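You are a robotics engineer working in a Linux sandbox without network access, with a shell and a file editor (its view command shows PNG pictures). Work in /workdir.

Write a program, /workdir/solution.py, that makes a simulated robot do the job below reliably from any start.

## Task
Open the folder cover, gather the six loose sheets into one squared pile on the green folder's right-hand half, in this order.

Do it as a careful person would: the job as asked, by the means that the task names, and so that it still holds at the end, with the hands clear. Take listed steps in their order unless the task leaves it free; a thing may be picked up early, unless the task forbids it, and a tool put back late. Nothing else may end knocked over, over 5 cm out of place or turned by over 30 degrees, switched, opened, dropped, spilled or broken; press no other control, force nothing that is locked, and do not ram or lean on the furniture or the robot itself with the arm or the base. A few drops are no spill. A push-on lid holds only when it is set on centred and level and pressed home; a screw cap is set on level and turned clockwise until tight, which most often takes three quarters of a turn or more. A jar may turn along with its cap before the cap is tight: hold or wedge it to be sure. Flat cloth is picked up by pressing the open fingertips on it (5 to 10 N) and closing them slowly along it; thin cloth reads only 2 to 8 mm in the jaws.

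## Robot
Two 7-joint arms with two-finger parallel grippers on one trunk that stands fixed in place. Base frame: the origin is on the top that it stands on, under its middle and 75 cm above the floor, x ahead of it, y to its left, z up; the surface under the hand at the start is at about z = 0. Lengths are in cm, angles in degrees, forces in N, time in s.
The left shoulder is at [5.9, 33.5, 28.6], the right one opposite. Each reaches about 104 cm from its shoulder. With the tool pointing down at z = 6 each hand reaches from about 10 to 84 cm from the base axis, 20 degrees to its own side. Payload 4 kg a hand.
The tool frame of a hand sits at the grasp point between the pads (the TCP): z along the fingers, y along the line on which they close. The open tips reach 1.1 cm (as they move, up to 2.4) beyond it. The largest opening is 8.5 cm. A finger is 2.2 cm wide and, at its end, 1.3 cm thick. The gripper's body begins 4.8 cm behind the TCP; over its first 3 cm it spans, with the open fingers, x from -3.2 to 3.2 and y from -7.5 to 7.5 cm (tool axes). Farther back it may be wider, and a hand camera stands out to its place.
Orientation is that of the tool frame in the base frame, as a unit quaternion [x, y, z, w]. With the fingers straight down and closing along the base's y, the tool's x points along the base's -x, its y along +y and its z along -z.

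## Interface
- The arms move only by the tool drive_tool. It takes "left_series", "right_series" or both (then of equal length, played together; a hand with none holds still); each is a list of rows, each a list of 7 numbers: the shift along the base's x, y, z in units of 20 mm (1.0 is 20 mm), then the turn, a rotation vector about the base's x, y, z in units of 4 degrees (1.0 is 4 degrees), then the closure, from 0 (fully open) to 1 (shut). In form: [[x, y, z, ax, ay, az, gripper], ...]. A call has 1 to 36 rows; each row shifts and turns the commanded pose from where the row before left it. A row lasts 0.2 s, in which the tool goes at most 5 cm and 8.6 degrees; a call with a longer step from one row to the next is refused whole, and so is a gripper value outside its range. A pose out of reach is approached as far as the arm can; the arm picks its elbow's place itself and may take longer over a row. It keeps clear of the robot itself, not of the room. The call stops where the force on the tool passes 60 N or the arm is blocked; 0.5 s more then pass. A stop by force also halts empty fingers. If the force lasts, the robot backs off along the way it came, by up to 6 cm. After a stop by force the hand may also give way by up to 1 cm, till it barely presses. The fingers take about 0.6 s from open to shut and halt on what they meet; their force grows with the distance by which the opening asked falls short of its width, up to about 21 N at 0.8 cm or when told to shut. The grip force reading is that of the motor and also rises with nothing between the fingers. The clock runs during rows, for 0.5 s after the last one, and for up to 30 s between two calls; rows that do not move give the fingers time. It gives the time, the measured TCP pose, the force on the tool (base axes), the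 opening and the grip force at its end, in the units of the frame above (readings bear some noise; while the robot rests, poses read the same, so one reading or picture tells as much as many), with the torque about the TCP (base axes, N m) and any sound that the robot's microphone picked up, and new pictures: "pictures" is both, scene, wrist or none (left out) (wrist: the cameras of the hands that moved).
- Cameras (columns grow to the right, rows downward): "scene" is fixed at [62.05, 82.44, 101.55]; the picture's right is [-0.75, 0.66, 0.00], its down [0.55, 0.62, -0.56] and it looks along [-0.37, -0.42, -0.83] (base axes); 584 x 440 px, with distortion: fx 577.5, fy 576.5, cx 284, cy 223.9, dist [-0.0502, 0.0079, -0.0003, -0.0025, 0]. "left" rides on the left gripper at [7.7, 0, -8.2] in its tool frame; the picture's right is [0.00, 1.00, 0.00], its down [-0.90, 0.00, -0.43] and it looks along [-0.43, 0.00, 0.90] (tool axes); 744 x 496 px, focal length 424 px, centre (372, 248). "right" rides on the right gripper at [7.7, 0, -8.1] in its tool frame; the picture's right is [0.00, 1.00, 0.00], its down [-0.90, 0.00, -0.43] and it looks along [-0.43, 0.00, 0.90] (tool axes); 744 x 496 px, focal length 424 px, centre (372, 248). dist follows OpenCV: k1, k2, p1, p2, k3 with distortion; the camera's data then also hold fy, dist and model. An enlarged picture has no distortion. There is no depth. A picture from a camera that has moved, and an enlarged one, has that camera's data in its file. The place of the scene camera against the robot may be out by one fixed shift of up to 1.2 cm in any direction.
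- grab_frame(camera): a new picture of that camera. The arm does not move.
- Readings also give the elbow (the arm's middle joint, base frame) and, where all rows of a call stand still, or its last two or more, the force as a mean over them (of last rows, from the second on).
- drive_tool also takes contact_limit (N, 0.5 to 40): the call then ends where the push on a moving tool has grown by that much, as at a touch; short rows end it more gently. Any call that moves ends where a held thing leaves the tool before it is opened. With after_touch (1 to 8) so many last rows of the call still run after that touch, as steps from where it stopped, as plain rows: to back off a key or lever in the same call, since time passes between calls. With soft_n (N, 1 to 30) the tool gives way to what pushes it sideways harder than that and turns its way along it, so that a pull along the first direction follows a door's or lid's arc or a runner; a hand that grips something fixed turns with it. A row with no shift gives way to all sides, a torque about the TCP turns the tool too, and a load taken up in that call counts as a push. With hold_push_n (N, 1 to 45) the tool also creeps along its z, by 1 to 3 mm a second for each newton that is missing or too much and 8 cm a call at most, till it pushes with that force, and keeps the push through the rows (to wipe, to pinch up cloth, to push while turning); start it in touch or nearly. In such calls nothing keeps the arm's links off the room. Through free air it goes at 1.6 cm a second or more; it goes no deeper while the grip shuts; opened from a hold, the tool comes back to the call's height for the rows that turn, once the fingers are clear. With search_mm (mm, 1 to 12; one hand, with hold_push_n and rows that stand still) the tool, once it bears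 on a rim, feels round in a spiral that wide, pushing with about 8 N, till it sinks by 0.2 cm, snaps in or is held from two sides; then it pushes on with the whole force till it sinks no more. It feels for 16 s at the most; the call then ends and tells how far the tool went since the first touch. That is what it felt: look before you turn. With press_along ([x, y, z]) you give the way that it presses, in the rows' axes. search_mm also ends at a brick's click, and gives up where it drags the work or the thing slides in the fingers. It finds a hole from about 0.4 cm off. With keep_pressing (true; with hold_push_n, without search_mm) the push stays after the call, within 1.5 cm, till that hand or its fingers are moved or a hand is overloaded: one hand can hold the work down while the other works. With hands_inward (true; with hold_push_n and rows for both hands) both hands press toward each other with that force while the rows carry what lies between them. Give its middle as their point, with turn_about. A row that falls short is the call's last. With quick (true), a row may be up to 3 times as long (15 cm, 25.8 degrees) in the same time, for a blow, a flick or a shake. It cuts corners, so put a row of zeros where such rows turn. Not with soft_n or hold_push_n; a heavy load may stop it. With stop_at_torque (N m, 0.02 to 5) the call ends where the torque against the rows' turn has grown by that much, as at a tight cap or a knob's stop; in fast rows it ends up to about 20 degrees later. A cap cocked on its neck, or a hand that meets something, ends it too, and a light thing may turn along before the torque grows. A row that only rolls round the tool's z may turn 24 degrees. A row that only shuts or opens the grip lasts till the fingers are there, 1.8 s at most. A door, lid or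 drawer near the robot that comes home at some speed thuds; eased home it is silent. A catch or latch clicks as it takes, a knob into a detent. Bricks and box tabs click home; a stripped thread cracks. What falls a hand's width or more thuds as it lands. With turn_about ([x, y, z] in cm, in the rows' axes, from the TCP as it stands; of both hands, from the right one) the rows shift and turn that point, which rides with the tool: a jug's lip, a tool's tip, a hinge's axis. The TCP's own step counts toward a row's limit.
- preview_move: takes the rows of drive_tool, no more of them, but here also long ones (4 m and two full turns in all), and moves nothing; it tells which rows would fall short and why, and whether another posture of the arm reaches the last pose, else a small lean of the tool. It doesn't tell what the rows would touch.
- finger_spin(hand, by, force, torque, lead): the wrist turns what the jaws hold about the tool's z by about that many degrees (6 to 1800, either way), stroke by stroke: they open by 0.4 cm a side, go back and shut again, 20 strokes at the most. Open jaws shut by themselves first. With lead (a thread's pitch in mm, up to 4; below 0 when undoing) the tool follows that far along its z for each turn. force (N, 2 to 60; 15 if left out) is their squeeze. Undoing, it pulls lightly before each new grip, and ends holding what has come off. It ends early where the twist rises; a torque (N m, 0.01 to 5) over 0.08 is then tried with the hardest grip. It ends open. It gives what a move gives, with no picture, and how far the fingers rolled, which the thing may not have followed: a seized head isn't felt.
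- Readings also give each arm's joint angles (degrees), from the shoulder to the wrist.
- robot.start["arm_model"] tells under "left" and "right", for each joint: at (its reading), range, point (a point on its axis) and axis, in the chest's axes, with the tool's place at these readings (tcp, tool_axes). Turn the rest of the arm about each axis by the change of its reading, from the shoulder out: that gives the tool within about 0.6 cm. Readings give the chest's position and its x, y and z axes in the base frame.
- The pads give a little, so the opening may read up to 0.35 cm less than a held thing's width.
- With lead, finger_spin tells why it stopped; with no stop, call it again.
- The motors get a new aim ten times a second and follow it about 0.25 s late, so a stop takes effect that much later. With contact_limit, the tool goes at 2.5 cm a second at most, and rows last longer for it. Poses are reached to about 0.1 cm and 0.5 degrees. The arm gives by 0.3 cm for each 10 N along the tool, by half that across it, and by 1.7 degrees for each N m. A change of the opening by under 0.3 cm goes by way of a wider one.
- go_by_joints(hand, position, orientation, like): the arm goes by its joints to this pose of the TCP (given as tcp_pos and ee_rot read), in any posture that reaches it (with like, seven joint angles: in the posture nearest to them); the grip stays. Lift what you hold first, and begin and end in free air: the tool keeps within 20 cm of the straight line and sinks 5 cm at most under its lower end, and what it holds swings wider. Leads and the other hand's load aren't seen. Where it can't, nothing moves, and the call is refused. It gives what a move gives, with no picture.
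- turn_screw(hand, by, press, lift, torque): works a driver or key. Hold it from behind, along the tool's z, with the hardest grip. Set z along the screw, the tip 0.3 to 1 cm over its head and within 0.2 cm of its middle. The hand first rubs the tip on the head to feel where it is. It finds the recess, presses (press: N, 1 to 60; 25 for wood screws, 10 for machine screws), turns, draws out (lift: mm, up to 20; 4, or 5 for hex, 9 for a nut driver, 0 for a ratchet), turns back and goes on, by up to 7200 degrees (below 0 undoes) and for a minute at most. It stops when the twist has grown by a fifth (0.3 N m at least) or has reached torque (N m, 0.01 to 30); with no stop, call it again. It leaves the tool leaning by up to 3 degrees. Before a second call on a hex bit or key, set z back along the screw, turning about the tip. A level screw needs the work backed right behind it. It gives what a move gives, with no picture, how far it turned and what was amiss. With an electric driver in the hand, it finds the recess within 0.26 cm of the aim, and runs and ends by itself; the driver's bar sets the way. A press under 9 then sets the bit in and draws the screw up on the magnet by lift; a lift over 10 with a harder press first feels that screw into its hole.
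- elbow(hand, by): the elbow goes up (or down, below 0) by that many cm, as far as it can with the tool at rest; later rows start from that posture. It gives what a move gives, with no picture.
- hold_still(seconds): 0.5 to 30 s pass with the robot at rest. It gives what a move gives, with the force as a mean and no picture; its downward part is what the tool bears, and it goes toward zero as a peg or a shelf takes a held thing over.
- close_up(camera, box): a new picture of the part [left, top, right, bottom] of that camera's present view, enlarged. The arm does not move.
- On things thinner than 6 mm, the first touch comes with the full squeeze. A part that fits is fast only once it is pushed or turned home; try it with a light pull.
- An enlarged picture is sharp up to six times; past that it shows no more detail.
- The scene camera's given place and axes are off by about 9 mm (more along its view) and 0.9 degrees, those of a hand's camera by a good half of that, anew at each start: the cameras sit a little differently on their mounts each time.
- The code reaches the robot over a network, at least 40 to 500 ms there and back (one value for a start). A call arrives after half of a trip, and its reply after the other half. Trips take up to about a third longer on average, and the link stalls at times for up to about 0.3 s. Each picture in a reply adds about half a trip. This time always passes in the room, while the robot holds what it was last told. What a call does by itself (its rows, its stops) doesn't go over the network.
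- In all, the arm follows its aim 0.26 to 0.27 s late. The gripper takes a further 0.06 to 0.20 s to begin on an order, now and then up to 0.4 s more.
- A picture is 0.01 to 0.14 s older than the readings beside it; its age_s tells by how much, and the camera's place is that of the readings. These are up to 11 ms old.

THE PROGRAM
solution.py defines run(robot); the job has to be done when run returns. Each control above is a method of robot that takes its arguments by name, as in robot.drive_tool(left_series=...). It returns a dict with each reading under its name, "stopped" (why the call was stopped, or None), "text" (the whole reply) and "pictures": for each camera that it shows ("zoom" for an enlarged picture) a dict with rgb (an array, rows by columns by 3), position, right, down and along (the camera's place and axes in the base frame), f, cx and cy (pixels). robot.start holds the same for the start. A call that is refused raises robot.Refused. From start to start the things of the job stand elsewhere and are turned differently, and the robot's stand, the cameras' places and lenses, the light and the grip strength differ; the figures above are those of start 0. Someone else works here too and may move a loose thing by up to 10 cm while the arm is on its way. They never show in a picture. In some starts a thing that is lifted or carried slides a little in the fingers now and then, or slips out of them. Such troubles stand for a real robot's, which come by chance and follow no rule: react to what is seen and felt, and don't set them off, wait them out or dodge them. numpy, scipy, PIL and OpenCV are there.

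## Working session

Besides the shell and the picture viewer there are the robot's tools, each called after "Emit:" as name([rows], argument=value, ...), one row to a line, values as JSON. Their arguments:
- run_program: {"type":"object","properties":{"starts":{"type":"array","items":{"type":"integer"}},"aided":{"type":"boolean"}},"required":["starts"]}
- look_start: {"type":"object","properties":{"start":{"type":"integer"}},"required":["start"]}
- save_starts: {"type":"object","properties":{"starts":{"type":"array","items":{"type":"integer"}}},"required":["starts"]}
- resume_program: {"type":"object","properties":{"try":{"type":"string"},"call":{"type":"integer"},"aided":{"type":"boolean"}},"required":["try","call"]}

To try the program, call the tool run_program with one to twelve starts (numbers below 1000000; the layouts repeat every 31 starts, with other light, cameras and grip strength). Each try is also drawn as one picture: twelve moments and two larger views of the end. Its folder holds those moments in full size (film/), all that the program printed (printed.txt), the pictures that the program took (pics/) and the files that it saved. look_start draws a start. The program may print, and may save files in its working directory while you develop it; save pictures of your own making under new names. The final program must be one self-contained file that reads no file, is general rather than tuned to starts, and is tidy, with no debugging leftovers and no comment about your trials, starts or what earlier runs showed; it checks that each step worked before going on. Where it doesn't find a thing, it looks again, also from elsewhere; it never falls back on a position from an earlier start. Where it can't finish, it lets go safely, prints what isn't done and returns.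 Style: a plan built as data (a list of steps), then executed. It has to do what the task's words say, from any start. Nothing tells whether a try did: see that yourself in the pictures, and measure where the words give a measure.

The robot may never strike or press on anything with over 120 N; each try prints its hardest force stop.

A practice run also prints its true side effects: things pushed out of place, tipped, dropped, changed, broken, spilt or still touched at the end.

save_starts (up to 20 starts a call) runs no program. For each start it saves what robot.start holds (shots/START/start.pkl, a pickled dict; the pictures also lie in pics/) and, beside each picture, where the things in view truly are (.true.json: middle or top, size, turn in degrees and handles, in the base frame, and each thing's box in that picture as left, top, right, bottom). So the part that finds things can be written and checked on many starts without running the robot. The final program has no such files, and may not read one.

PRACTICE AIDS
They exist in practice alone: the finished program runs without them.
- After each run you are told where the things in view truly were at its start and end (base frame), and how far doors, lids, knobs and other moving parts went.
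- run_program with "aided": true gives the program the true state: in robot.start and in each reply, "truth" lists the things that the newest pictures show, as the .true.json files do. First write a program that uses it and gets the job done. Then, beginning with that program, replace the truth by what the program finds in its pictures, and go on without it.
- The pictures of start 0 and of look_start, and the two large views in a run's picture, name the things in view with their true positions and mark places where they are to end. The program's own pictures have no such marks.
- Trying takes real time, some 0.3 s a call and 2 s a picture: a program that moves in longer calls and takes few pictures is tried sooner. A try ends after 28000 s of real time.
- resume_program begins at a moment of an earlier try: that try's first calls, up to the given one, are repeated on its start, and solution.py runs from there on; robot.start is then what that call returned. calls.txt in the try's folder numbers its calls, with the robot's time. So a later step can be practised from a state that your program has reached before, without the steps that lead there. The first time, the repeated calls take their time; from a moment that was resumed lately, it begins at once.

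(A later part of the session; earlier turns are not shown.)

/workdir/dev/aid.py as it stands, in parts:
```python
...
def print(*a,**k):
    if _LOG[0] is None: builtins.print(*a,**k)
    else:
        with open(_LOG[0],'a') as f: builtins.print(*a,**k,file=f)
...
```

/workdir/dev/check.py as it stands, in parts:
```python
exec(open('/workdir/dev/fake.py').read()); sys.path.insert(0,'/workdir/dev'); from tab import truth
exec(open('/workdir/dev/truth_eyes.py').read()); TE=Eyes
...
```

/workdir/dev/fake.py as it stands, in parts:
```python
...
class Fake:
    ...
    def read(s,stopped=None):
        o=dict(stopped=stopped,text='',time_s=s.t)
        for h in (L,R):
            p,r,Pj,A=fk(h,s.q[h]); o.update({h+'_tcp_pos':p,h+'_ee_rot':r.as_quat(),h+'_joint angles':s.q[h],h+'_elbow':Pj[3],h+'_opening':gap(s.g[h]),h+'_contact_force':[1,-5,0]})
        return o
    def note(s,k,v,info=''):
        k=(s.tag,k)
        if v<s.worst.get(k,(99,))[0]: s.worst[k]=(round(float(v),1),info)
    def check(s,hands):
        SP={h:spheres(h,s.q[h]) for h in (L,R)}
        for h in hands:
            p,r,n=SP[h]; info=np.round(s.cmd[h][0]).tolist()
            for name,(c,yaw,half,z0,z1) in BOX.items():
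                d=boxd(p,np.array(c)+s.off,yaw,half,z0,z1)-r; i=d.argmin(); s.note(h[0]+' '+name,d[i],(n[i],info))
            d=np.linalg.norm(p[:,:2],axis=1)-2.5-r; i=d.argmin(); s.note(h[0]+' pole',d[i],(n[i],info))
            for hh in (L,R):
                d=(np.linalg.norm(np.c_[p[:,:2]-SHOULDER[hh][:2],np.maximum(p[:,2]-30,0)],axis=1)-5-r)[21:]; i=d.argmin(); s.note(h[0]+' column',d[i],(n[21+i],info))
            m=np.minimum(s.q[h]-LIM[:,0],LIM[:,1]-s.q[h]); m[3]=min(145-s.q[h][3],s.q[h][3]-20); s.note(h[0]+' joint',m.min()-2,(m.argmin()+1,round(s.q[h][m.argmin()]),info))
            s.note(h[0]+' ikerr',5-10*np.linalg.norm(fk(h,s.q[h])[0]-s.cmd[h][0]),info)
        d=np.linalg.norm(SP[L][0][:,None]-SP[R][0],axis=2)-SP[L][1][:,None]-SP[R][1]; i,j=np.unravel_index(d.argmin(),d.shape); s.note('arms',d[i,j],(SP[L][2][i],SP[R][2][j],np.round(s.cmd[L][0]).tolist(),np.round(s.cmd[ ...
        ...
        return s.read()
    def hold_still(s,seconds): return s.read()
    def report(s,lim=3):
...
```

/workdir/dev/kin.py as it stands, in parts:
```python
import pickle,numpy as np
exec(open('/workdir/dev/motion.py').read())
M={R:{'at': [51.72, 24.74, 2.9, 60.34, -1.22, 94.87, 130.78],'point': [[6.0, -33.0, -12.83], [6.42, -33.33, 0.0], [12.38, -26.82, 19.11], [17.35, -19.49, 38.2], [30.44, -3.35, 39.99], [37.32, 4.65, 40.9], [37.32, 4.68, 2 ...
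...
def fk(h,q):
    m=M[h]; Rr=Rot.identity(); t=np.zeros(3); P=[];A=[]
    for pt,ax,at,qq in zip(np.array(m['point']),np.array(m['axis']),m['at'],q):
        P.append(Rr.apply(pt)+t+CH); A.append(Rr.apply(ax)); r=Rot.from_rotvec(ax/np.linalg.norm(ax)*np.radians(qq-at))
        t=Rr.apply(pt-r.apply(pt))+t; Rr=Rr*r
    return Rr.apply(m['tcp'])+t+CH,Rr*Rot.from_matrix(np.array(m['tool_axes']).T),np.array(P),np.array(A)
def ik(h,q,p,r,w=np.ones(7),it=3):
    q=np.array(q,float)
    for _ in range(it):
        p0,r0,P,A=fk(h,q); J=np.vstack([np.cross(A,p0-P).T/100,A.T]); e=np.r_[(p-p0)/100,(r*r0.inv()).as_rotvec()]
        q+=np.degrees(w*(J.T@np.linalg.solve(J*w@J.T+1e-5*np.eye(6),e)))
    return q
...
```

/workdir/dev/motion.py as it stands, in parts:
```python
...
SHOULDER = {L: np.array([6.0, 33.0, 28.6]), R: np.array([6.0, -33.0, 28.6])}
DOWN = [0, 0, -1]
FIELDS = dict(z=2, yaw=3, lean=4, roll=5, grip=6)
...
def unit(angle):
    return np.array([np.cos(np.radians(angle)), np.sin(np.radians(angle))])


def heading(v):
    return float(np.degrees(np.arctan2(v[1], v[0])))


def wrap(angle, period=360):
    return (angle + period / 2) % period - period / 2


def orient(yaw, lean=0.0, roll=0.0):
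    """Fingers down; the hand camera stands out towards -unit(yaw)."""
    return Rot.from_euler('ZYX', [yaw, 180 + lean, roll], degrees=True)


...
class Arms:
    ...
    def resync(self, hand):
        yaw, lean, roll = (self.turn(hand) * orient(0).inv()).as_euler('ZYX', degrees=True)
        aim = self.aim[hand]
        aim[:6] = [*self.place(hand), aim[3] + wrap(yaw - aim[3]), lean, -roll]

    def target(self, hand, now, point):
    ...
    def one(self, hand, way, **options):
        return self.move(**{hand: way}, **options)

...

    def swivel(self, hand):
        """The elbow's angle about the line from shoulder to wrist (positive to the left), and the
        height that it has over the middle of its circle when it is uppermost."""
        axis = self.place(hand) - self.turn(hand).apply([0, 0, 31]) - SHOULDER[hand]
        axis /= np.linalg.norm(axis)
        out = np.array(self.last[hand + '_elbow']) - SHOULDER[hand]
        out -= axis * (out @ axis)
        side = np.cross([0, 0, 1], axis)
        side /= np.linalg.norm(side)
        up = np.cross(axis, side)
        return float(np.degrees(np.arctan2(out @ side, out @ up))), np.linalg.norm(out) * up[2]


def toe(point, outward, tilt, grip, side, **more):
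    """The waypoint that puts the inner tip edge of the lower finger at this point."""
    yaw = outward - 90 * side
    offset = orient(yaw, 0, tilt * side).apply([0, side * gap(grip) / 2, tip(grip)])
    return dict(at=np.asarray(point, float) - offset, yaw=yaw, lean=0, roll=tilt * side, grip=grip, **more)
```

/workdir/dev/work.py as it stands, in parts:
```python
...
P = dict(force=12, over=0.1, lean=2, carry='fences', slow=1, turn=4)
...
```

```bash
cd /workdir; cat dev/skills.py; cat dev/log0.txt | cut -c1-260 | head -50
```

```text
D=dict
FLAT=D(lean=0,roll=0)
def drag(b,h,p,yaw,d,f=3):
    b.one(h,[D(z=max(6,b.aim[h][2])),D(at=[*p,6],yaw=yaw,grip=0,**FLAT),D(z=2.0)]); b.touch(h,1.5)
    b.one(h,[D(),D(by=d,rows=max(3,int(np.linalg.norm(d)/1.5)))],hold_push_n=f); b.one(h,[D(z=6)])
def place(b,c,na,half,g):
    n=unit(na); z=tip(g)+0.7
    b.move(*[[D(z=max(b.aim[h][2],5)),D(at=[*(c+s*n*(half+1.1)),5],yaw=na+90+90*s,grip=g,**FLAT),D(z=z),D(z=z-0.55,rows=2)] for h,s in ((L,1),(R,-1))])
    b.move([D(rows=6)],[D(rows=6)],hold_push_n=4)
def spread(b,c,na,half,g0=0.6,over=0.1,f=5,dg=0.06):
    n=unit(na); R2=(half-over)**2+5.07**2; gs=np.linspace(g0,0,int(round(g0/dg))+1)
    y=lambda g:np.sqrt(R2-(gap(g)/2+0.8)**2)+1.1
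    k=max(3,int(abs((b.place(L)[:2]-c)@n-y(g0))/0.5))
    b.move(*[[D(at=c+s*n*y(g0),rows=k)]+[D(at=c+s*n*y(g),by=[0,0,tip(g)-tip(gp)],grip=g) for gp,g in zip(gs,gs[1:])]+[D(rows=2)] for s in (1,-1)],hold_push_n=f); shp(b,'spread %d'%na)
def back(b,na,d=1.0,z=5):
    n=unit(na); b.move(*[[D(by=[*(s*n*d),0.2],rows=2),D(z=z)] for s in (1,-1)])
def arc(p,n,a,u,r,phi): return np.array([*(p+a*u+n*r*np.cos(np.radians(phi))),0.3+r*np.sin(np.radians(phi))])
def open_cover(b,tilt=10,g=0.5,over=0.4,u=-6,ul=9):
    c,na=folderpose(b); n=unit(na); a=unit(na+90); p=c-n*12.25; E=p+n*24.3+a*u
    b.move([D(z=12),D(at=[*(p-n*1.6+a*u),10],yaw=na,grip=0,**FLAT),D(z=1.8)],[D(z=12),toe([*(E+n),8],na,tilt,g,-1),toe([*(E+n),0.6+0.8*np.sin(np.radians(tilt))],na,tilt,g,-1)])
    b.touch(L); b.one(L,[D(rows=4)],hold_push_n=5,keep_pressing=True); b.touch(R,1.2,1.5)
    b.one(R,[D(rows=4),D(by=-n*(1.4+over),rows=12),D(rows=2)],hold_push_n=2,press_along=DOWN); fol(b,'in')
    b.one(R,[D(by=[*(-n*0.1),1.0],rows=6),D(rows=2)]); fol(b,'up')
    if T(b,'folder cover')['now']<1:
        b.move([D(by=[*-n,5])],[D(by=[*(n*2),4])]); return False
    P=b.place(R)+b.turn(R).apply([0,-gap(g)/2,tip(g)])
    b.one(R,[toe(P+[*(-n*0.2),0.5],na,35,g,-1,rows=6),toe(arc(p,n,a,u,23,5),na,45,g,-1,rows=6),toe(arc(p,n,a,u,22.5,15),na,45,g,-1,rows=3)]); fol(b,'under'); elb(b,'under')
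    b.resync(L); b.one(L,[D(by=[*-n,3]),D(at=[*(p-n*6+a*ul),20]),D(at=[*(p-n*2+a*ul),34],yaw=na-90,grip=0.3)])
    b.one(R,[toe(arc(p,n,a,u,22.2,f),na,45,g,-1) for f in range(20,71,5)]); fol(b,'70'); elb(b,'70')
    def mid(r,f,t,g,**k): return D(at=arc(p,n,a,ul,r,f),yaw=na-90,roll=t,grip=g,**k)
    b.one(L,[mid(31,70,20,0.3),mid(23.5,70,20,0.3),mid(23.5,70,20,0.55),D(rows=2)])
    b.one(R,[D(by=[*(n*3.5),3.5]),D(at=[*(p+n*40+a*u),20],roll=0,grip=0)]); elb(b,'away')
    b.one(L,[mid(23.5,f,np.interp(f,[70,90,150],[20,0,-32]),0.55) for f in range(75,156,5)])
    b.one(L,[toe(arc(p,n,a,ul,22.8,f),na+180,32,0.55,-1) for f in (163,168,172,175,177,178.5)]); fol(b,'178')
    b.one(L,[D(by=-n*2.3,rows=6),D(by=[0,0,6],roll=-10),D(z=15,roll=0)]); fol(b,'open')
    return True
def square(b,c,to):
    place(b,c,90,14,0.6); spread(b,c,90,10.5); elb(b,'yspread'); back(b,90,1.5)
    b.one(R,[D(at=[20,c[1]-12,8])]); c,w=extent(b,0); drag(b,L,c,-90,np.array(to)-c,f=4); shp(b,'centred'); b.one(L,[D(at=[to[0]+17,to[1],8])])
    c,w=extent(b,0); place(b,c,0,w/2+1,0); elb(b,'x')
    b.move([D(at=c+[16.7,0],rows=12)],[D(at=c-[16.7,0],rows=12)],hold_push_n=3); shp(b,'x'); back(b,0)
    place(b,c,0,16.8,0.6); spread(b,c,0,14.85); back(b,0)
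    c,w=extent(b,90); place(b,c,90,w/2+1.5,0.6); spread(b,c,90,10.5); back(b,90); shp(b,'free')
def press2(c,al,half=11,off=-4.5): return [c+unit(al)*s*half+unit(al+90)*off for s in (1,-1)]
def hold_folder(b,q,yaw):
    b.one(L,[D(z=8),D(at=[*q,8],yaw=yaw,grip=0,**FLAT),D(z=2.2)]); b.touch(L,1.7); b.one(L,[D(rows=4)],hold_push_n=8,keep_pressing=True); print('holding',b.place(L),b.force(L))
def transfer(b,k):
    c,al=pilepose(b); F0,fy=folderpose(b); a=unit(fy+90); v=unit(fy+180); E=F0-v*12.25
    ql,qr=press2(c,al)
    b.move([D(z=8),D(at=[*ql,8],yaw=al+180,grip=0),D(z=2.0)],[D(z=8),D(at=[*qr,8],yaw=al,grip=0),D(z=2.0)])
    b.move([D(rows=6)],[D(rows=6)],hold_push_n=4); rel(b,'pressed')
    def carry(poses,tag):
        wl,wr=[],[]
        for u,ov,alpha,half,n in poses:
            al=fy+90+alpha; ql,qr=press2(E+a*u+v*(ov-10.5),al,half)
            wl.append(D(at=ql,yaw=al+180,rows=n)); wr.append(D(at=qr,yaw=al,rows=n))
        b.move(wl,wr,hold_push_n=4); rel(b,tag); print('   ',b.force(L),b.force(R))
    def lift(): b.move([D(z=8)],[D(z=8)]); rel(b,'lifted')
    def fence_to(v1):
        c,al=pilepose(b); b.one(R,[D(z=8),D(at=[*(c-v*12.4),8],yaw=fy+180,grip=0),D(z=1.8)]); b.touch(R)
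        v0=(b.place(R)[:2]-E)@v
        for vv in np.linspace(v0,v1-1.1,4)[1:]:
            b.one(R,[D(),D(at=E+v*vv,rows=6)],hold_push_n=3); rel(b,'fence'); print('   ',b.force(R))
        b.one(R,[D(by=[*-v,0.2]),D(z=8)]); rel(b,'fenced')
    def pdrag(off,parts):
        c,al=pilepose(b); b.one(R,[D(z=8),D(at=[*(c+v*off),8],yaw=fy+180,grip=0),D(z=2.2)]); b.touch(R,1.7)
        for i in range(parts):
            b.one(R,[D(rows=2),D(by=(F0-c)/parts,rows=5)],hold_push_n=3); rel(b,'pdrag'); print('   ',b.force(R))
        b.one(R,[D(z=8)]); rel(b,'dragged')
    hq=F0+v*17+a*4
    if k==0:
        carry([(0,-1.5,0,11,12)],'near'); lift(); hold_folder(b,hq,fy); fence_to(-14)
    else:
        alpha=[0,12,6,12][k]; h=10.7
        carry([(11,-2.5,alpha,11,14)],'near'); carry([(11,-2.5,alpha,h,5),(11,-2.5,alpha,h,2)],'arched'); see(b,L)
        carry([(11,4,alpha,h,8)],'corner'); carry([(0,7,0,h,14)],'aligned'); carry([(0,7,0,11,5)],'flat')
        if k==1: carry([(0,11,0,11,6)],'on'); carry([(0,15,0,11,6)],'on')
        lift(); hold_folder(b,hq,fy)
        if k==3: fence_to(0.0); pdrag(-6,1)
        else: pdrag(-6,4)
    b.resync(L); b.move([D(z=25)],[D(z=20),D(at=[30,-10,30])]); rel(b,'end'); see(b,L)
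def gatherC(b,to=0):
    b.move([D(at=[38,40,25],yaw=-90)],[D(at=[42,-20,25],yaw=-90)]); drag(b,R,[46,-31],-97,[-1,3.5]); shp(b,'dragged')
    yl=allcorners(b)[:,1].max()+1.8
    b.move([D(at=[41,yl,5],yaw=-90),D(z=1.7)],[D(at=[41,-34.6,5],yaw=-90),D(z=1.7)]); b.touch(L); b.touch(R)
    b.move([D(),D(at=[41,to+14.1],rows=20)],[D(),D(at=[41,to-14.1],rows=20)],hold_push_n=3); shp(b,'squeezed'); back(b,90)
    return np.array([41.,to])
def turn2(b,r,by,f,mid=65,grip=1):
    c,y0=folderpose(b); a0=mid-by/2; z=tip(grip)+1.2
    b.move(*[[D(z=8),D(at=[*(c+s*r*unit(a0)),8],yaw=a0+90+90*s,grip=grip,**FLAT),D(z=z)] for s in (1,-1)])
    b.move([D(rows=6)],[D(rows=6)],hold_push_n=f)
    b.move(*[[D(at=c+s*r*unit(t),yaw=t+90+90*s) for t in np.linspace(a0,a0+by,int(abs(by)/4)+1)[1:]] for s in (1,-1)],hold_push_n=f); fol(b,'turned r%s by%s f%s from %s'%(r,by,f,y0))
    b.move([D(z=8)],[D(z=8)])
def swing(b,goal=45):
    for i in range(3):
        sw,hh=b.swivel(R)
        if sw>goal-4: break
        b.last=b.robot.elbow(hand=R,by=float(hh*(np.cos(np.radians(goal))-np.cos(np.radians(sw))))); elb(b,'swung')
{'left': array([  30.04,   34.89,   47.02, -360.  ,    0.  ,   -0.11,   -0.  ]), 'right': array([37.35,  4.27, 35.26,  0.  ,  0.11, -0.11,  0.  ])} [88.7, -27.3, 49.1, 85.6, 21.9, 111.6, 145.4]
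dragged t15 (42.30 13.83 a8.8 z0.1) (45.95 -0.92 a11.6 z0.1) (46.85 -21.25 a-7.1 z0.1) (47.40 -11.90 a1.9 z0.1) (37.40 5.98 a1.4 z0.2) (37.10 -14.40 a1.9 z0.2)
squeezed t26 (40.65 2.30 a0.0 z0.1) (44.15 0.70 a17.0 z0.1) (45.65 -2.40 a0.0 z0.2) (45.77 2.05 a11.1 z0.2) (34.00 2.35 a-0.2 z0.3) (35.65 -2.05 a14.8 z0.3)
in t41 cover -0.3 base [32.7, 42.5] -83.0 0 FL [-1.7  0.4  5. ] FR [ 0.3 -4.3  2.9]
up t44 cover 1.6 base [32.6, 42.5] -83.0 0 FL [-1.1  1.7  5.2] FR [ 1.7 -3.1  0.1]
under t48 cover 16.5 base [32.8, 42.6] -82.0 0 FL [-0.7  2.4  5.2] FR [-0.3 -0.7 -0.1]
under R [27.96 31.66  9.29] yaw 8 elbow [34.01, -12.74, 52.45] az 36 sw -32 [36.6, 55.9, -39.0, 95.3, 1.4, 1.1, 135.6]
70 t57 cover 67.7 base [32.7, 42.8] -82.0 0 FL [ 0.  -0.2 -0.6] FR [ 0.1 -0.2 -0.4]
70 R [25.97 45.7  24.32] yaw 8 elbow [24.91, -6.29, 55.07] az 55 sw -24 [55.8, 52.1, -28.6, 59.3, 0.2, 31.7, 121.8]
away R [30.46 13.42 20.06] yaw 8 elbow [21.3, -14.43, 63.11] az 51 sw -12 [52.1, 35.2, -16.7, 78.8, 10.0, 67.1, 118.1]
178 t70 cover 172.3 base [32.5, 41.7] -83.0 0 FL [ 0.7  0.4 -0.3] FR [ 0.2 -0.5  0.1]
open t74 cover 180.0 base [32.5, 41.7] -83.0 0 FL [ 0.2 -0.7 -1. ] FR [0.2 0.3 0.6]
spread 90 t90 (40.85 0.00 a-0.8 z0.1) (44.70 -0.15 a9.7 z0.2) (46.50 -0.73 a-3.4 z0.2) (46.27 0.00 a2.5 z0.3) (33.10 -0.18 a-0.9 z0.3) (35.25 -0.55 a1.4 z2.1)
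yspread R [ 41.21 -11.66   1.21] yaw -270 elbow [22.12, -5.89, 56.6] az 59 sw 30 [60.4, 48.0, 44.3, 114.6, -53.6, 40.6, -71.5]
centred t101 (38.75 6.20 a-1.2 z0.1) (42.55 5.90 a9.5 z0.1) (44.42 5.22 a-4.0 z0.2) (44.20 5.90 a1.9 z0.2) (30.90 5.60 a-0.8 z0.2) (33.15 5.85 a2.1 z0.3)
x R [13.69  5.94  1.09] yaw 0 elbow [18.38, -7.9, 59.96] az 64 sw -14 [65.5, 42.0, -18.6, 115.8, 28.2, 26.5, 74.9]
x t119 (37.30 4.65 a-0.2 z0.1) (37.95 4.72 a11.4 z1.7) (38.40 4.15 a-1.0 z1.8) (38.17 4.90 a4.9 z2.1) (36.60 5.80 a0.4 z2.3) (38.42 6.03 a2.2 z3.0)
spread 0 t138 (37.95 3.80 a-2.3 z1.3) (37.92 4.12 a2.2 z1.9) (38.03 3.75 a-0.2 z1.9) (38.00 3.75 a0.8 z1.9) (38.00 4.45 a0.6 z2.0) (38.00 4.85 a0.6 z2.0)
spread 90 t157 (38.38 3.90 a-1.0 z1.2) (38.30 3.85 a1.4 z1.6) (38.47 3.95 a0.2 z1.6) (38.42 3.92 a0.5 z1.7) (38.40 3.95 a0.2 z1.8) (38.38 3.95 a0.2 z1.9)
free t159 (38.25 3.30 a-1.5 z0.1) (38.15 3.25 a1.0 z0.1) (38.35 3.35 a-0.2 z0.2) (38.25 3.40 a0.0 z0.2) (38.30 3.40 a-0.4 z0.3) (38.30 3.40 a-0.4 z0.3)
pressed t171 F [32.5, 41.7] -83.0 (1.03 -38.81 a-8.5 z0.0-0.1) (0.93 -38.83 a-6.1 z0.0-0.1) (1.19 -38.73 a-7.4 z0.1-0.2) (1.09 -38.72 a-7.0 z0.1-0.2) (1.09 -38.72 a-7.4 z0.2-0.3) (1.09 -38.72 a-7.4 z0.2-0.3)
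near t175 F [32.5, 41.7] -83.0 (-0.06 -24.52 a-1.9 z0.0-1.8) (-0.18 -24.61 a0.6 z0.0-1.9) (0.02 -24.46 a-0.6 z0.1-2.0) (-0.03 -24.48 a-0.4 z0.1-2.0) (-0.08 -24.45 a-0.6 z0.2-2.0) (-0.06 -24.45 a-0.6 z0.2-2.1)
    [ 0.4 -1.3  4. ] [-0.7 -1.1  4.8]
lifted t177 F [32.5, 41.7] -83.0 (0.04 -24.49 a-1.4 z0.0-0.1) (-0.08 -24.47 a1.1 z0.0-0.1) (0.13 -24.40 a-0.0 z0.1-0.2) (0.07 -24.42 a0.1 z0.1-0.2) (0.03 -24.39 a-0.0 z0.2-0.3) (0.11 -24.32 a0.1 z0.2-0.3)
holding [34.36 59.36  1.14] [-0.8 -1.5  9.9]
fence t197 F [32.5, 41.7] -83.0 (-0.14 -22.50 a0.1 z0.0-2.0) (0.13 -22.51 a0.1 z0.0-2.1) (0.23 -22.52 a0.1 z0.1-2.1) (0.21 -22.47 a-0.1 z0.1-2.1) (0.23 -22.37 a-0.3 z0.2-2.2) (0.33 -22.31 a-0.6 z0.2-2.2)
    [ 0.7 -2.6  4.2]
fence t200 F [32.5, 41.7] -83.0 (-0.35 -20.89 a-0.5 z0.0-5.4) (-0.07 -20.90 a-0.6 z0.0-5.4) (0.01 -20.88 a-0.7 z0.1-5.5) (0.01 -20.40 a-2.7 z0.1-5.5) (0.05 -20.28 a-3.2 z0.2-5.5) (0.22 -20.18 a-3.7 z0.2-5.6)
    [-0.7 -1.6  3.8]
fence t203 F [32.5, 41.7] -83.0 (-0.29 -18.96 a-0.2 z0.0-6.3) (-0.01 -18.94 a-0.4 z0.1-6.3) (0.14 -16.69 a-0.6 z0.1-6.3) (0.14 -16.67 a-0.5 z0.2-6.4) (0.18 -16.57 a-1.1 z0.4-6.4) (0.35 -16.42 a-1.8 z0.5-6.5)
    [ 0.1 -2.1  3.4]
fenced t205 F [32.5, 41.7] -83.0 (0.08 -23.16 a1.2 z0.0-0.1) (0.45 -23.58 a0.5 z0.0-0.1) (0.01 -21.26 a1.1 z0.1-0.5) (-0.65 -18.63 a4.6 z0.1-0.3) (-0.56 -15.85 a1.5 z0.1-0.4) (-0.42 -15.56 a1.5 z0.2-0.5)
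end t208 F [32.5, 41.7] -83.0 (0.08 -23.11 a1.2 z0.0-0.1) (0.45 -23.58 a0.5 z0.0-0.1) (0.01 -21.23 a1.0 z0.1-0.4) (-0.65 -18.63 a4.6 z0.1-0.3) (-0.56 -15.85 a1.5 z0.1-0.4) (-0.42 -15.56 a1.5 z0.2-0.4)
```

```bash
cd /workdir; grep -v "^     \[" runs/006_start0/printed.txt | cut -c1-200 | head -40; ls runs/006_start0 runs/006_start0/pics; for d in runs/007_*; do echo == $d; grep -v "^     \[" $d/printed.txt | cut -c1-170 | head -14; done
```

```text
 left t 9.9 p [35.93, 24.24, 2.49] q [0.0, 1.0, 0.0, 0.0] F [-0.5, 0.8, 0.9] T [-0.01, 0.03, -0.01] open 8.53 gf 0.1 stop None
touch left t 11.8 p [35.93, 24.13, 1.17] q [-0.001, 1.0, 0.0, 0.0] F [-0.3, -0.1, 0.1] T [-0.03, 0.01, 0.01] open 8.53 gf 0.0 stop stopped in row 6 (left hand): the force on the tool changed by as muc
pinch 0.00 left t 13.5 p [35.91, 24.1, 1.16] q [-0.001, 1.0, 0.0, 0.0] F [-0.4, 0.2, 6.4] T [0.04, 0.01, -0.03] open 8.57 gf 0.1 stop None
pinch 0.25 left t 16.4 p [36.04, 24.03, 1.89] q [0.002, 1.0, -0.002, 0.0] F [0.4, -0.4, 9.2] T [0.05, -0.06, -0.01] open 6.51 gf 2.3 stop None
pinch 0.50 left t 18.7 p [36.07, 24.2, 2.37] q [0.001, 1.0, -0.003, 0.003] F [0.4, -0.4, 9.5] T [0.01, -0.04, 0.03] open 4.39 gf 3.0 stop None
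pinch 0.75 left t 20.9 p [36.02, 24.07, 2.57] q [0.0, 1.0, -0.005, 0.001] F [-0.4, 1.5, 8.7] T [0.0, -0.02, 0.01] open 2.24 gf 4.1 stop None
pinch 1.00 left t 23.3 p [36.02, 24.01, 2.84] q [0.005, 1.0, -0.001, 0.001] F [-0.1, 1.0, 6.3] T [0.04, -0.03, -0.06] open 0.71 gf 18.4 stop None
time_s: 23.3
left_tcp_pos: [36.02, 24.01, 2.84]
left_ee_rot: [0.005, 1.0, -0.001, 0.001]
left_contact_force: [-0.1, 1.0, 6.3]
left_mean force: [-0.01, 0.03, 7.51]
left_ft_torque: [0.04, -0.03, -0.06]
left_opening: 0.71
left_grasp_force: 18.4
left_joint angles: [-124.3, -49.3, -116.3, 130.3, -67.7, 47.5, -123.6]
left_elbow: [22.8, 5.28, 55.87]
right_tcp_pos: [30.06, -5.16, 49.94]
right_ee_rot: [0.0, 1.0, 0.001, 0.0]
right_contact_force: [0.5, -0.7, -0.2]
right_mean force: [0.03, -0.24, -0.03]
right_ft_torque: [-0.02, -0.01, -0.02]
right_opening: 8.52
right_grasp_force: 0.0
right_joint angles: [50.1, 9.9, 1.4, 59.7, -0.3, 110.3, 131.1]
right_elbow: [11.05, -27.78, 69.88]
left joints allow a turn about the tool's z of: [350.0, -60.0]
chest position: [-0.06, 0.03, 28.55]
chest axes: [[1.0, 0.0, 0.0001], [0.0, 1.0, 0.0001], [-0.0001, -0.0001, 1.0]]
 left t 25.3 p [35.93, 24.09, 5.57] q [0.003, 1.0, -0.002, 0.001] F [-0.4, 0.2, 0.0] T [0.0, 0.0, -0.02] open 0.29 gf 21.0 stop None
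 left t 28.4 p [35.88, 24.16, 17.68] q [0.003, 1.0, -0.001, 0.0] F [-0.4, 0.2, 0.2] T [-0.02, 0.01, -0.01] open 0.25 gf 21.2 stop None
runs/006_start0:
calls.txt
film
film.png
pics
printed.txt
solution.py

runs/006_start0/pics:
000_left.json
000_left.png
000_right.json
000_right.png
000_scene.json
000_scene.png
007_left.json
007_left.png
010_left.json
010_left.png
012_left.json
012_left.png
014_left.json
014_left.png
017_left.json
017_left.png
019_left.json
019_left.png
021_left.json
021_left.png
023_scene.json
023_scene.png
== runs/007_start0
exp 0 Mon Dec 21 06:29:18 2026
     (42.80 31.50 a9.5 21.0x29.7 z0.1) (46.60 16.68 a12.0 21.0x29.6 z0.1) (47.90 -4.70 a-7.0 20.9x29.7 z0.1) (48.20 5.38 a2.4 21.0x29.7 z0.1) (38.00 23.50 a1.9 21.0x29.7 
 l t 14.0 p [25.4, 2.44, 2.42] cmd [25.5, 2.3, 2.0, -357.5, -0.11, -0.11, 0.0] F [-0.8, 0.5, 0.5] open 8.53 gf 0.0 el [26.48, 16.16, 61.49] stop  wall 4570
touch l t 15.7 p [25.5, 2.13, 1.2] cmd [25.5, 2.13, 1.2, -357.5, -0.11, -0.11, 0.0] F [0.4, -0.2, 0.4] open 8.53 gf 0.0 el [26.36, 15.3, 60.73] stop stopped in row 5 (lef
pinched l t 21.0 p [25.63, 2.09, 2.64] cmd [25.63, 2.09, 2.64, -357.5, -0.11, -0.11, 1.0] F [0.13, 0.24, 7.17] open 0.45 gf 11.0 el [26.17, 16.38, 61.45] stop  wall 4599
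     (42.80 31.40 a9.5 21.0x29.7 z0.1) (46.58 16.62 a12.0 21.0x29.7 z0.1) (47.88 -4.80 a-7.0 21.0x29.7 z0.1) (48.15 5.28 a2.6 21.0x29.7 z0.2) (37.80 23.40 a0.8 21.0x29.7 
 l t 24.0 p [25.58, 2.21, 14.39] cmd [25.63, 2.09, 14.64, -357.5, -0.11, -0.11, 1.0] F [0.2, -1.1, 0.3] open 0.2 gf 18.5 el [21.79, 25.04, 66.57] stop  wall 4623
     (42.80 31.40 a9.5 21.0x29.7 z0.1) (46.58 16.62 a12.0 21.0x29.7 z0.1) (47.88 -4.80 a-7.0 21.0x29.7 z0.1) (48.15 5.28 a2.6 21.0x29.7 z0.2) (37.85 23.45 a0.6 21.0x29.7 
     (42.80 31.40 a9.5 21.0x29.7 z0.1) (46.58 16.62 a12.0 21.0x29.7 z0.1) (47.88 -4.80 a-7.0 21.0x29.7 z0.1) (48.15 5.28 a2.6 21.0x29.7 z0.2) (37.85 23.45 a0.6 21.0x29.7 
 l t 35.2 p [28.27, 71.77, 3.24] cmd [28.3, 71.6, 3.3, -116.0, -0.11, -0.11, 1.0] F [0.8, -0.8, 2.8] open 0.2 gf 18.4 el [25.17, 53.88, 59.5] stop  wall 4672
     (42.80 31.40 a9.5 21.0x29.7 z0.1) (46.58 16.62 a12.0 21.0x29.7 z0.1) (47.88 -4.80 a-7.0 21.0x29.7 z0.1) (48.15 5.28 a2.6 21.0x29.7 z0.2) (37.85 23.45 a0.6 21.0x29.7 
 l t 38.6 p [28.35, 71.56, 2.47] cmd [28.3, 71.6, 2.3, -116.0, -0.11, -0.11, 0.0] F [0.9, 0.3, 0.7] open 8.52 gf 0.0 el [25.31, 54.14, 59.25] stop  wall 4682
     (42.80 31.40 a9.5 21.0x29.7 z0.1) (46.58 16.62 a12.0 21.0x29.7 z0.1) (47.88 -4.80 a-7.0 21.0x29.7 z0.1) (48.15 5.28 a2.6 21.0x29.7 z0.2) (37.85 23.45 a0.6 21.0x29.7 
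     (42.80 31.40 a9.5 21.0x29.7 z0.1) (46.58 16.62 a12.0 21.0x29.7 z0.1) (47.88 -4.80 a-7.0 21.0x29.7 z0.1) (48.15 5.28 a2.6 21.0x29.7 z0.2) (37.85 23.45 a0.6 21.0x29.7 
== runs/007_start31
exp 3 Mon Dec 21 06:29:20 2026
     (42.80 31.50 a9.5 21.0x29.7 z0.1) (46.60 16.70 a12.1 21.1x29.7 z0.1) (47.90 -4.70 a-7.0 20.9x29.7 z0.1) (48.20 5.40 a2.5 20.9x29.7 z0.1) (38.00 23.50 a1.9 21.0x29.7 
 l t 13.6 p [18.96, 2.42, 2.38] cmd [18.96, 2.42, 2.38, -177.5, 0.0, -0.0, 1.0] F [0.0, 0.1, 0.5] open 0.02 gf 29.7 el [23.25, 14.45, 62.19] stop stopped in row 5 (left h
push l t 16.9 p [24.99, 2.26, 2.48] cmd [24.99, 2.26, 2.48, -177.5, 0.0, -0.0, 1.0] F [-1.9, -0.8, 3.7] open 0.02 gf 29.8 el [27.15, 16.82, 61.03] stop  wall 4582
     (42.80 31.50 a9.5 21.0x29.7 z0.1) (46.65 16.70 a12.3 21.0x29.7 z0.1) (48.20 -4.70 a-6.4 21.0x29.7 z0.1) (48.38 5.43 a3.2 21.0x29.7 z0.1) (38.02 23.45 a2.3 20.9x29.7 
     (42.80 31.50 a9.5 21.0x29.7 z0.1) (46.65 16.70 a12.3 21.0x29.7 z0.1) (48.20 -4.70 a-6.4 21.0x29.7 z0.1) (48.38 5.40 a3.1 21.0x29.7 z0.1) (38.02 23.45 a2.3 20.9x29.7 
 l t 25.3 p [44.19, 45.87, 2.34] cmd [44.19, 45.87, 2.34, -80.0, 0.0, -0.0, 1.0] F [-0.3, -0.3, 1.6] open 0.02 gf 29.7 el [29.57, 45.75, 61.21] stop stopped in row 5 (lef
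push l t 28.6 p [45.04, 40.01, 2.4] cmd [45.04, 40.01, 2.4, -80.0, 0.0, -0.0, 1.0] F [0.5, 3.1, 3.3] open 0.02 gf 30.0 el [31.04, 41.27, 61.41] stop  wall 4601
     (42.65 27.85 a6.2 21.0x29.7 z0.1) (46.65 16.70 a12.3 21.0x29.7 z0.1) (48.20 -4.70 a-6.4 21.0x29.7 z0.1) (48.38 5.43 a3.2 21.0x29.7 z0.1) (38.00 23.43 a2.4 21.0x29.7 
Mon Dec 21 06:30:05 2026
== runs/007_start62
exp 2 Mon Dec 21 06:29:20 2026
     (42.80 31.50 a9.5 21.0x29.7 z0.1) (46.60 16.68 a12.0 21.0x29.6 z0.1) (47.90 -4.70 a-7.0 20.9x29.7 z0.1) (48.20 5.38 a2.4 21.0x29.7 z0.1) (38.00 23.50 a1.9 21.0x29.7 
touch cover l t 6.2 p [14.54, 64.24, 1.52] cmd [14.54, 64.24, 1.52, -116.0, 0.11, -0.0, 0.0] F [-0.5, 0.8, 1.1] open 8.5 gf 0.0 el [10.9, 57.13, 62.94] stop stopped in ro
touch table l t 10.2 p [9.15, 67.3, 2.41] cmd [9.15, 67.3, 2.41, -116.0, 0.11, -0.0, 1.0] F [0.3, 0.6, 0.7] open 0.0 gf 27.2 el [5.56, 56.86, 62.99] stop stopped in row 6
 l t 10.9 p [9.04, 67.2, 2.64] cmd [9.15, 67.3, 2.63, -116.0, 0.11, -0.0, 1.0] F [-0.4, 0.6, 0.2] open 0.0 gf 27.0 el [5.44, 56.93, 63.09] stop  wall 4572
 l t 12.2 p [9.72, 67.12, 2.6] cmd [9.69, 67.04, 2.63, -116.0, 0.11, -0.0, 1.0] F [1.1, -0.7, 0.2] open 0.0 gf 26.8 el [5.66, 56.92, 62.94] stop  wall 4574
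     cover -0.3 [33.3, 55.2, 0.3] [[11.7, 65.8, 0.4]] base [22.3, 60.6, 0.3] 154.0 0
 l t 13.5 p [10.07, 66.7, 2.64] cmd [10.23, 66.77, 2.63, -116.0, 0.11, -0.0, 1.0] F [-0.2, -0.3, 0.0] open 0.0 gf 27.5 el [6.36, 56.85, 63.1] stop  wall 4576
     cover -0.3 [33.3, 55.2, 0.3] [[11.7, 65.8, 0.4]] base [22.3, 60.6, 0.3] 154.0 0
 l t 14.7 p [10.71, 66.44, 2.66] cmd [10.77, 66.51, 2.63, -116.0, 0.11, -0.0, 1.0] F [-1.7, 0.5, 1.9] open 0.0 gf 26.8 el [7.36, 56.63, 63.09] stop  wall 4579
     cover -0.3 [33.5, 55.1, 0.3] [[11.9, 65.8, 0.4]] base [22.5, 60.5, 0.3] 154.0 0
 l t 16.0 p [11.48, 66.32, 2.85] cmd [11.31, 66.25, 2.63, -116.0, 0.11, -0.0, 1.0] F [-1.5, 0.8, 5.0] open 0.0 gf 27.0 el [7.35, 56.68, 63.55] stop  wall 4581
     cover -0.3 [34.0, 54.9, 0.3] [[12.4, 65.7, 0.4]] base [23.0, 60.4, 0.3] 154.0 0
 l t 17.3 p [11.56, 66.08, 3.36] cmd [11.58, 66.12, 3.63, -116.0, 0.11, -0.0, 1.0] F [0.3, -0.1, -0.2] open 0.0 gf 27.0 el [7.05, 56.03, 63.88] stop  wall 4584
== runs/007_start93
exp 1 Mon Dec 21 06:29:19 2026
     (42.80 31.50 a9.5 21.0x29.7 z0.1) (46.60 16.68 a12.0 21.0x29.6 z0.1) (47.90 -4.70 a-7.0 20.9x29.7 z0.1) (48.20 5.38 a2.4 21.0x29.7 z0.1) (38.00 23.50 a1.9 21.0x29.7 
drag top l t 16.6 p [19.69, 2.37, 1.12] cmd [19.69, 2.37, 1.12, -177.5, 0.0, -0.0, 0.0] F [1.3, 0.4, 3.2] open 8.53 gf 0.2 el [24.01, 13.6, 61.22] stop  wall 4583
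     (42.80 31.50 a9.5 21.0x29.7 z0.1) (46.60 16.68 a12.0 21.0x29.6 z0.1) (47.90 -4.70 a-7.0 20.9x29.7 z0.1) (48.20 5.38 a2.4 21.0x29.7 z0.1) (38.00 23.50 a1.9 21.0x29.7 
drag bottom l t 27.4 p [47.99, 44.05, 1.12] cmd [47.99, 44.05, 1.12, -80.0, 0.0, -0.0, 0.0] F [1.5, -0.2, 3.3] open 8.53 gf 0.7 el [32.1, 45.0, 59.11] stop  wall 4601
     (43.25 36.18 a10.6 20.7x29.2 z1.8) (46.62 16.68 a12.0 21.0x29.7 z0.1) (47.90 -4.70 a-7.0 20.9x29.7 z0.1) (48.20 5.38 a2.4 21.0x29.7 z0.1) (37.80 24.07 a0.9 21.0x29.7
drag multi l t 37.7 p [37.91, 24.02, 1.14] cmd [37.91, 24.02, 1.14, -180.0, 0.0, -0.0, 0.0] F [0.9, 0.2, 1.0] open 8.53 gf 0.1 el [32.91, 35.94, 60.91] stop  wall 4622
     (42.38 34.77 a0.1 20.8x29.3 z1.9) (42.88 17.00 a15.6 21.0x29.7 z0.1) (45.80 -4.20 a-2.5 20.9x29.7 z0.1) (45.30 5.90 a7.0 20.9x29.7 z0.1) (33.95 24.10 a0.0 21.0x29.7 
Mon Dec 21 06:30:29 2026
```

```bash
cd /workdir; cp dev/work.py dev/work_v1.py; cp dev/motion.py dev/motion_v1.py
python - <<'E'
import re
s=open('dev/motion.py').read()
i=s.index("    def swivel(self, hand):"); j=s.index("def toe(")
s=s[:i]+'''    def travel(self, hand, point):
        """Goes through free air to a waypoint, arriving with the elbow where it is clear of the room."""
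        new = self.target(hand, self.aim[hand], point)
        turn = orient(*new[3:6])
        self.last = self.robot.go_by_joints(hand=hand, position=new[:3].tolist(), orientation=turn.as_quat().tolist(),
                                            like=posture(hand, new[:3], turn))
        self.aim[hand][3] = new[3]
        self.resync(hand)
        self.one(hand, [point])


def posture(hand, place, turn):
    """Joint angles for a pose. The right upper arm points across to the left, away from what stands beside
    its shoulder; the left elbow is uppermost."""
    mirror = np.diag([1, 1 if hand == R else -1, 1])
    tool = Rot.from_matrix(mirror @ turn.as_matrix() @ mirror)
    wrist = mirror @ (place - SHOULDER[hand]) - tool.apply([0, 0, HAND])
    span = np.linalg.norm(wrist)
    axis = wrist / span
    side = np.cross([0, 0, 1], axis) / np.hypot(*axis[:2])
    along = min((span ** 2 + UPPER_ARM ** 2 - FOREARM ** 2) / (2 * span), UPPER_ARM)
    elbows = [axis * along + np.sqrt(UPPER_ARM ** 2 - along ** 2) * (unit(a) @ [np.cross(axis, side), side])
              for a in (range(0, 71, 2) if hand == R else [0])]
    elbow = min(elbows, key=lambda e: abs(heading(e) - 80))

    def pointing(v):
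        return [heading(v), np.degrees(np.arctan2(np.hypot(*v[:2]), v[2]))]

    first = pointing(elbow)
    upper = Rot.from_euler('ZY', first, degrees=True)
    second = pointing(upper.inv().apply(wrist - elbow))
    third = ((upper * Rot.from_euler('ZY', second, degrees=True)).inv() * tool).as_euler('ZYZ', degrees=True)
    return [float(wrap(q)) for q in (*first, -second[0], second[1], -third[0], third[1], 180 - third[2])]


'''+s[j:]
s=s.replace("DOWN = [0, 0, -1]","UPPER_ARM, FOREARM, HAND = 42.1, 31.4, 31.0\nDOWN = [0, 0, -1]")
open('dev/motion.py','w').write(s)
s=open('dev/fake.py').read()
s=s.replace("    def hold_still(","""    def go_by_joints(s,hand,position,orientation,like):
        h=hand; s.cmd[h]=[np.array(position),Rot.from_quat(orientation)]; q=ik(h,like,*s.cmd[h],it=6); s.quiet=True
        s.note(h[0]+' jump',6-abs(q-s.q[h]).max()/40,(s.q[h].round().tolist(),q.round().tolist())); z0=min(fk(h,s.q[h])[0][2],position[2])
        for qq in np.linspace(s.q[h],q,14):
            s.q[h]=qq; s.check([h]); s.note(h[0]+' low',fk(h,qq)[0][2]-2.5,np.round(position).tolist())
        s.quiet=False; s.t+=3; s.calls+=1
        return s.read()
    def hold_still(""")
s=s.replace("            s.note(h[0]+' ikerr'","            if not getattr(s,'quiet',0): s.note(h[0]+' ikerr'")
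open('dev/fake.py','w').write(s)
E
python - <<'E'
exec(open('/workdir/dev/kin.py').read().split("if __name__")[0])
np.set_printoptions(precision=1,suppress=True,linewidth=200)
for h,p,o in [(R,[38,-5,5],(-90,)),(R,[17,7,5],(-180,)),(R,[27,26,5],(10,0,-10)),(R,[30,20,8],(10,0,-45)),(L,[33,45,5],(-90,)),(L,[52,7,5],(-180,)),(L,[36,20,5],(-90,3,10))]:
    q=posture(h,np.array(p,float),orient(*o)); a,r,P,A=fk(h,q); print(np.array(q),a,(r*orient(*o).inv()).magnitude()*57,P[3])
E
```

```text
[ 79.7  54.8  63.6 109.8 -60.2  57.5 102.8] [38.8 -4.4  4. ] 0.011330280823057983 [13.1  1.  52.3]
[ 79.3  36.3   6.7 111.8  -7.4  32.3 -67.7] [16.9  7.2  4.9] 0.009968629095125709 [11.2 -8.6 62.4]
[ 80.5  54.   24.8  75.7 -34.3  49.3 145.2] [27.  26.3  4.5] 0.011362037479447296 [12.2  0.6 53. ]
[  79.7   55.4   48.4  112.1 -109.1   68.6 -135.5] [30.5 20.5  7.2] 0.013975776072914699 [13.   1.2 52.1]
[-24.   27.9   0.  133.8  -0.   18.3 -66. ] [33.1 44.9  4.9] 0.08179657224337467 [23.8 41.5 65.7]
[ 29.5  46.    0.   88.1   0.   45.9 -29.5] [51.9  6.9  5. ] 0.08674790048462865 [32.6 18.6 57.8]
[  22.4   34.4    0.   118.1   -1.7   37.9 -111.2] [36.  19.9  4.9] 0.0770907775529909 [28.2 24.4 63.3]
```

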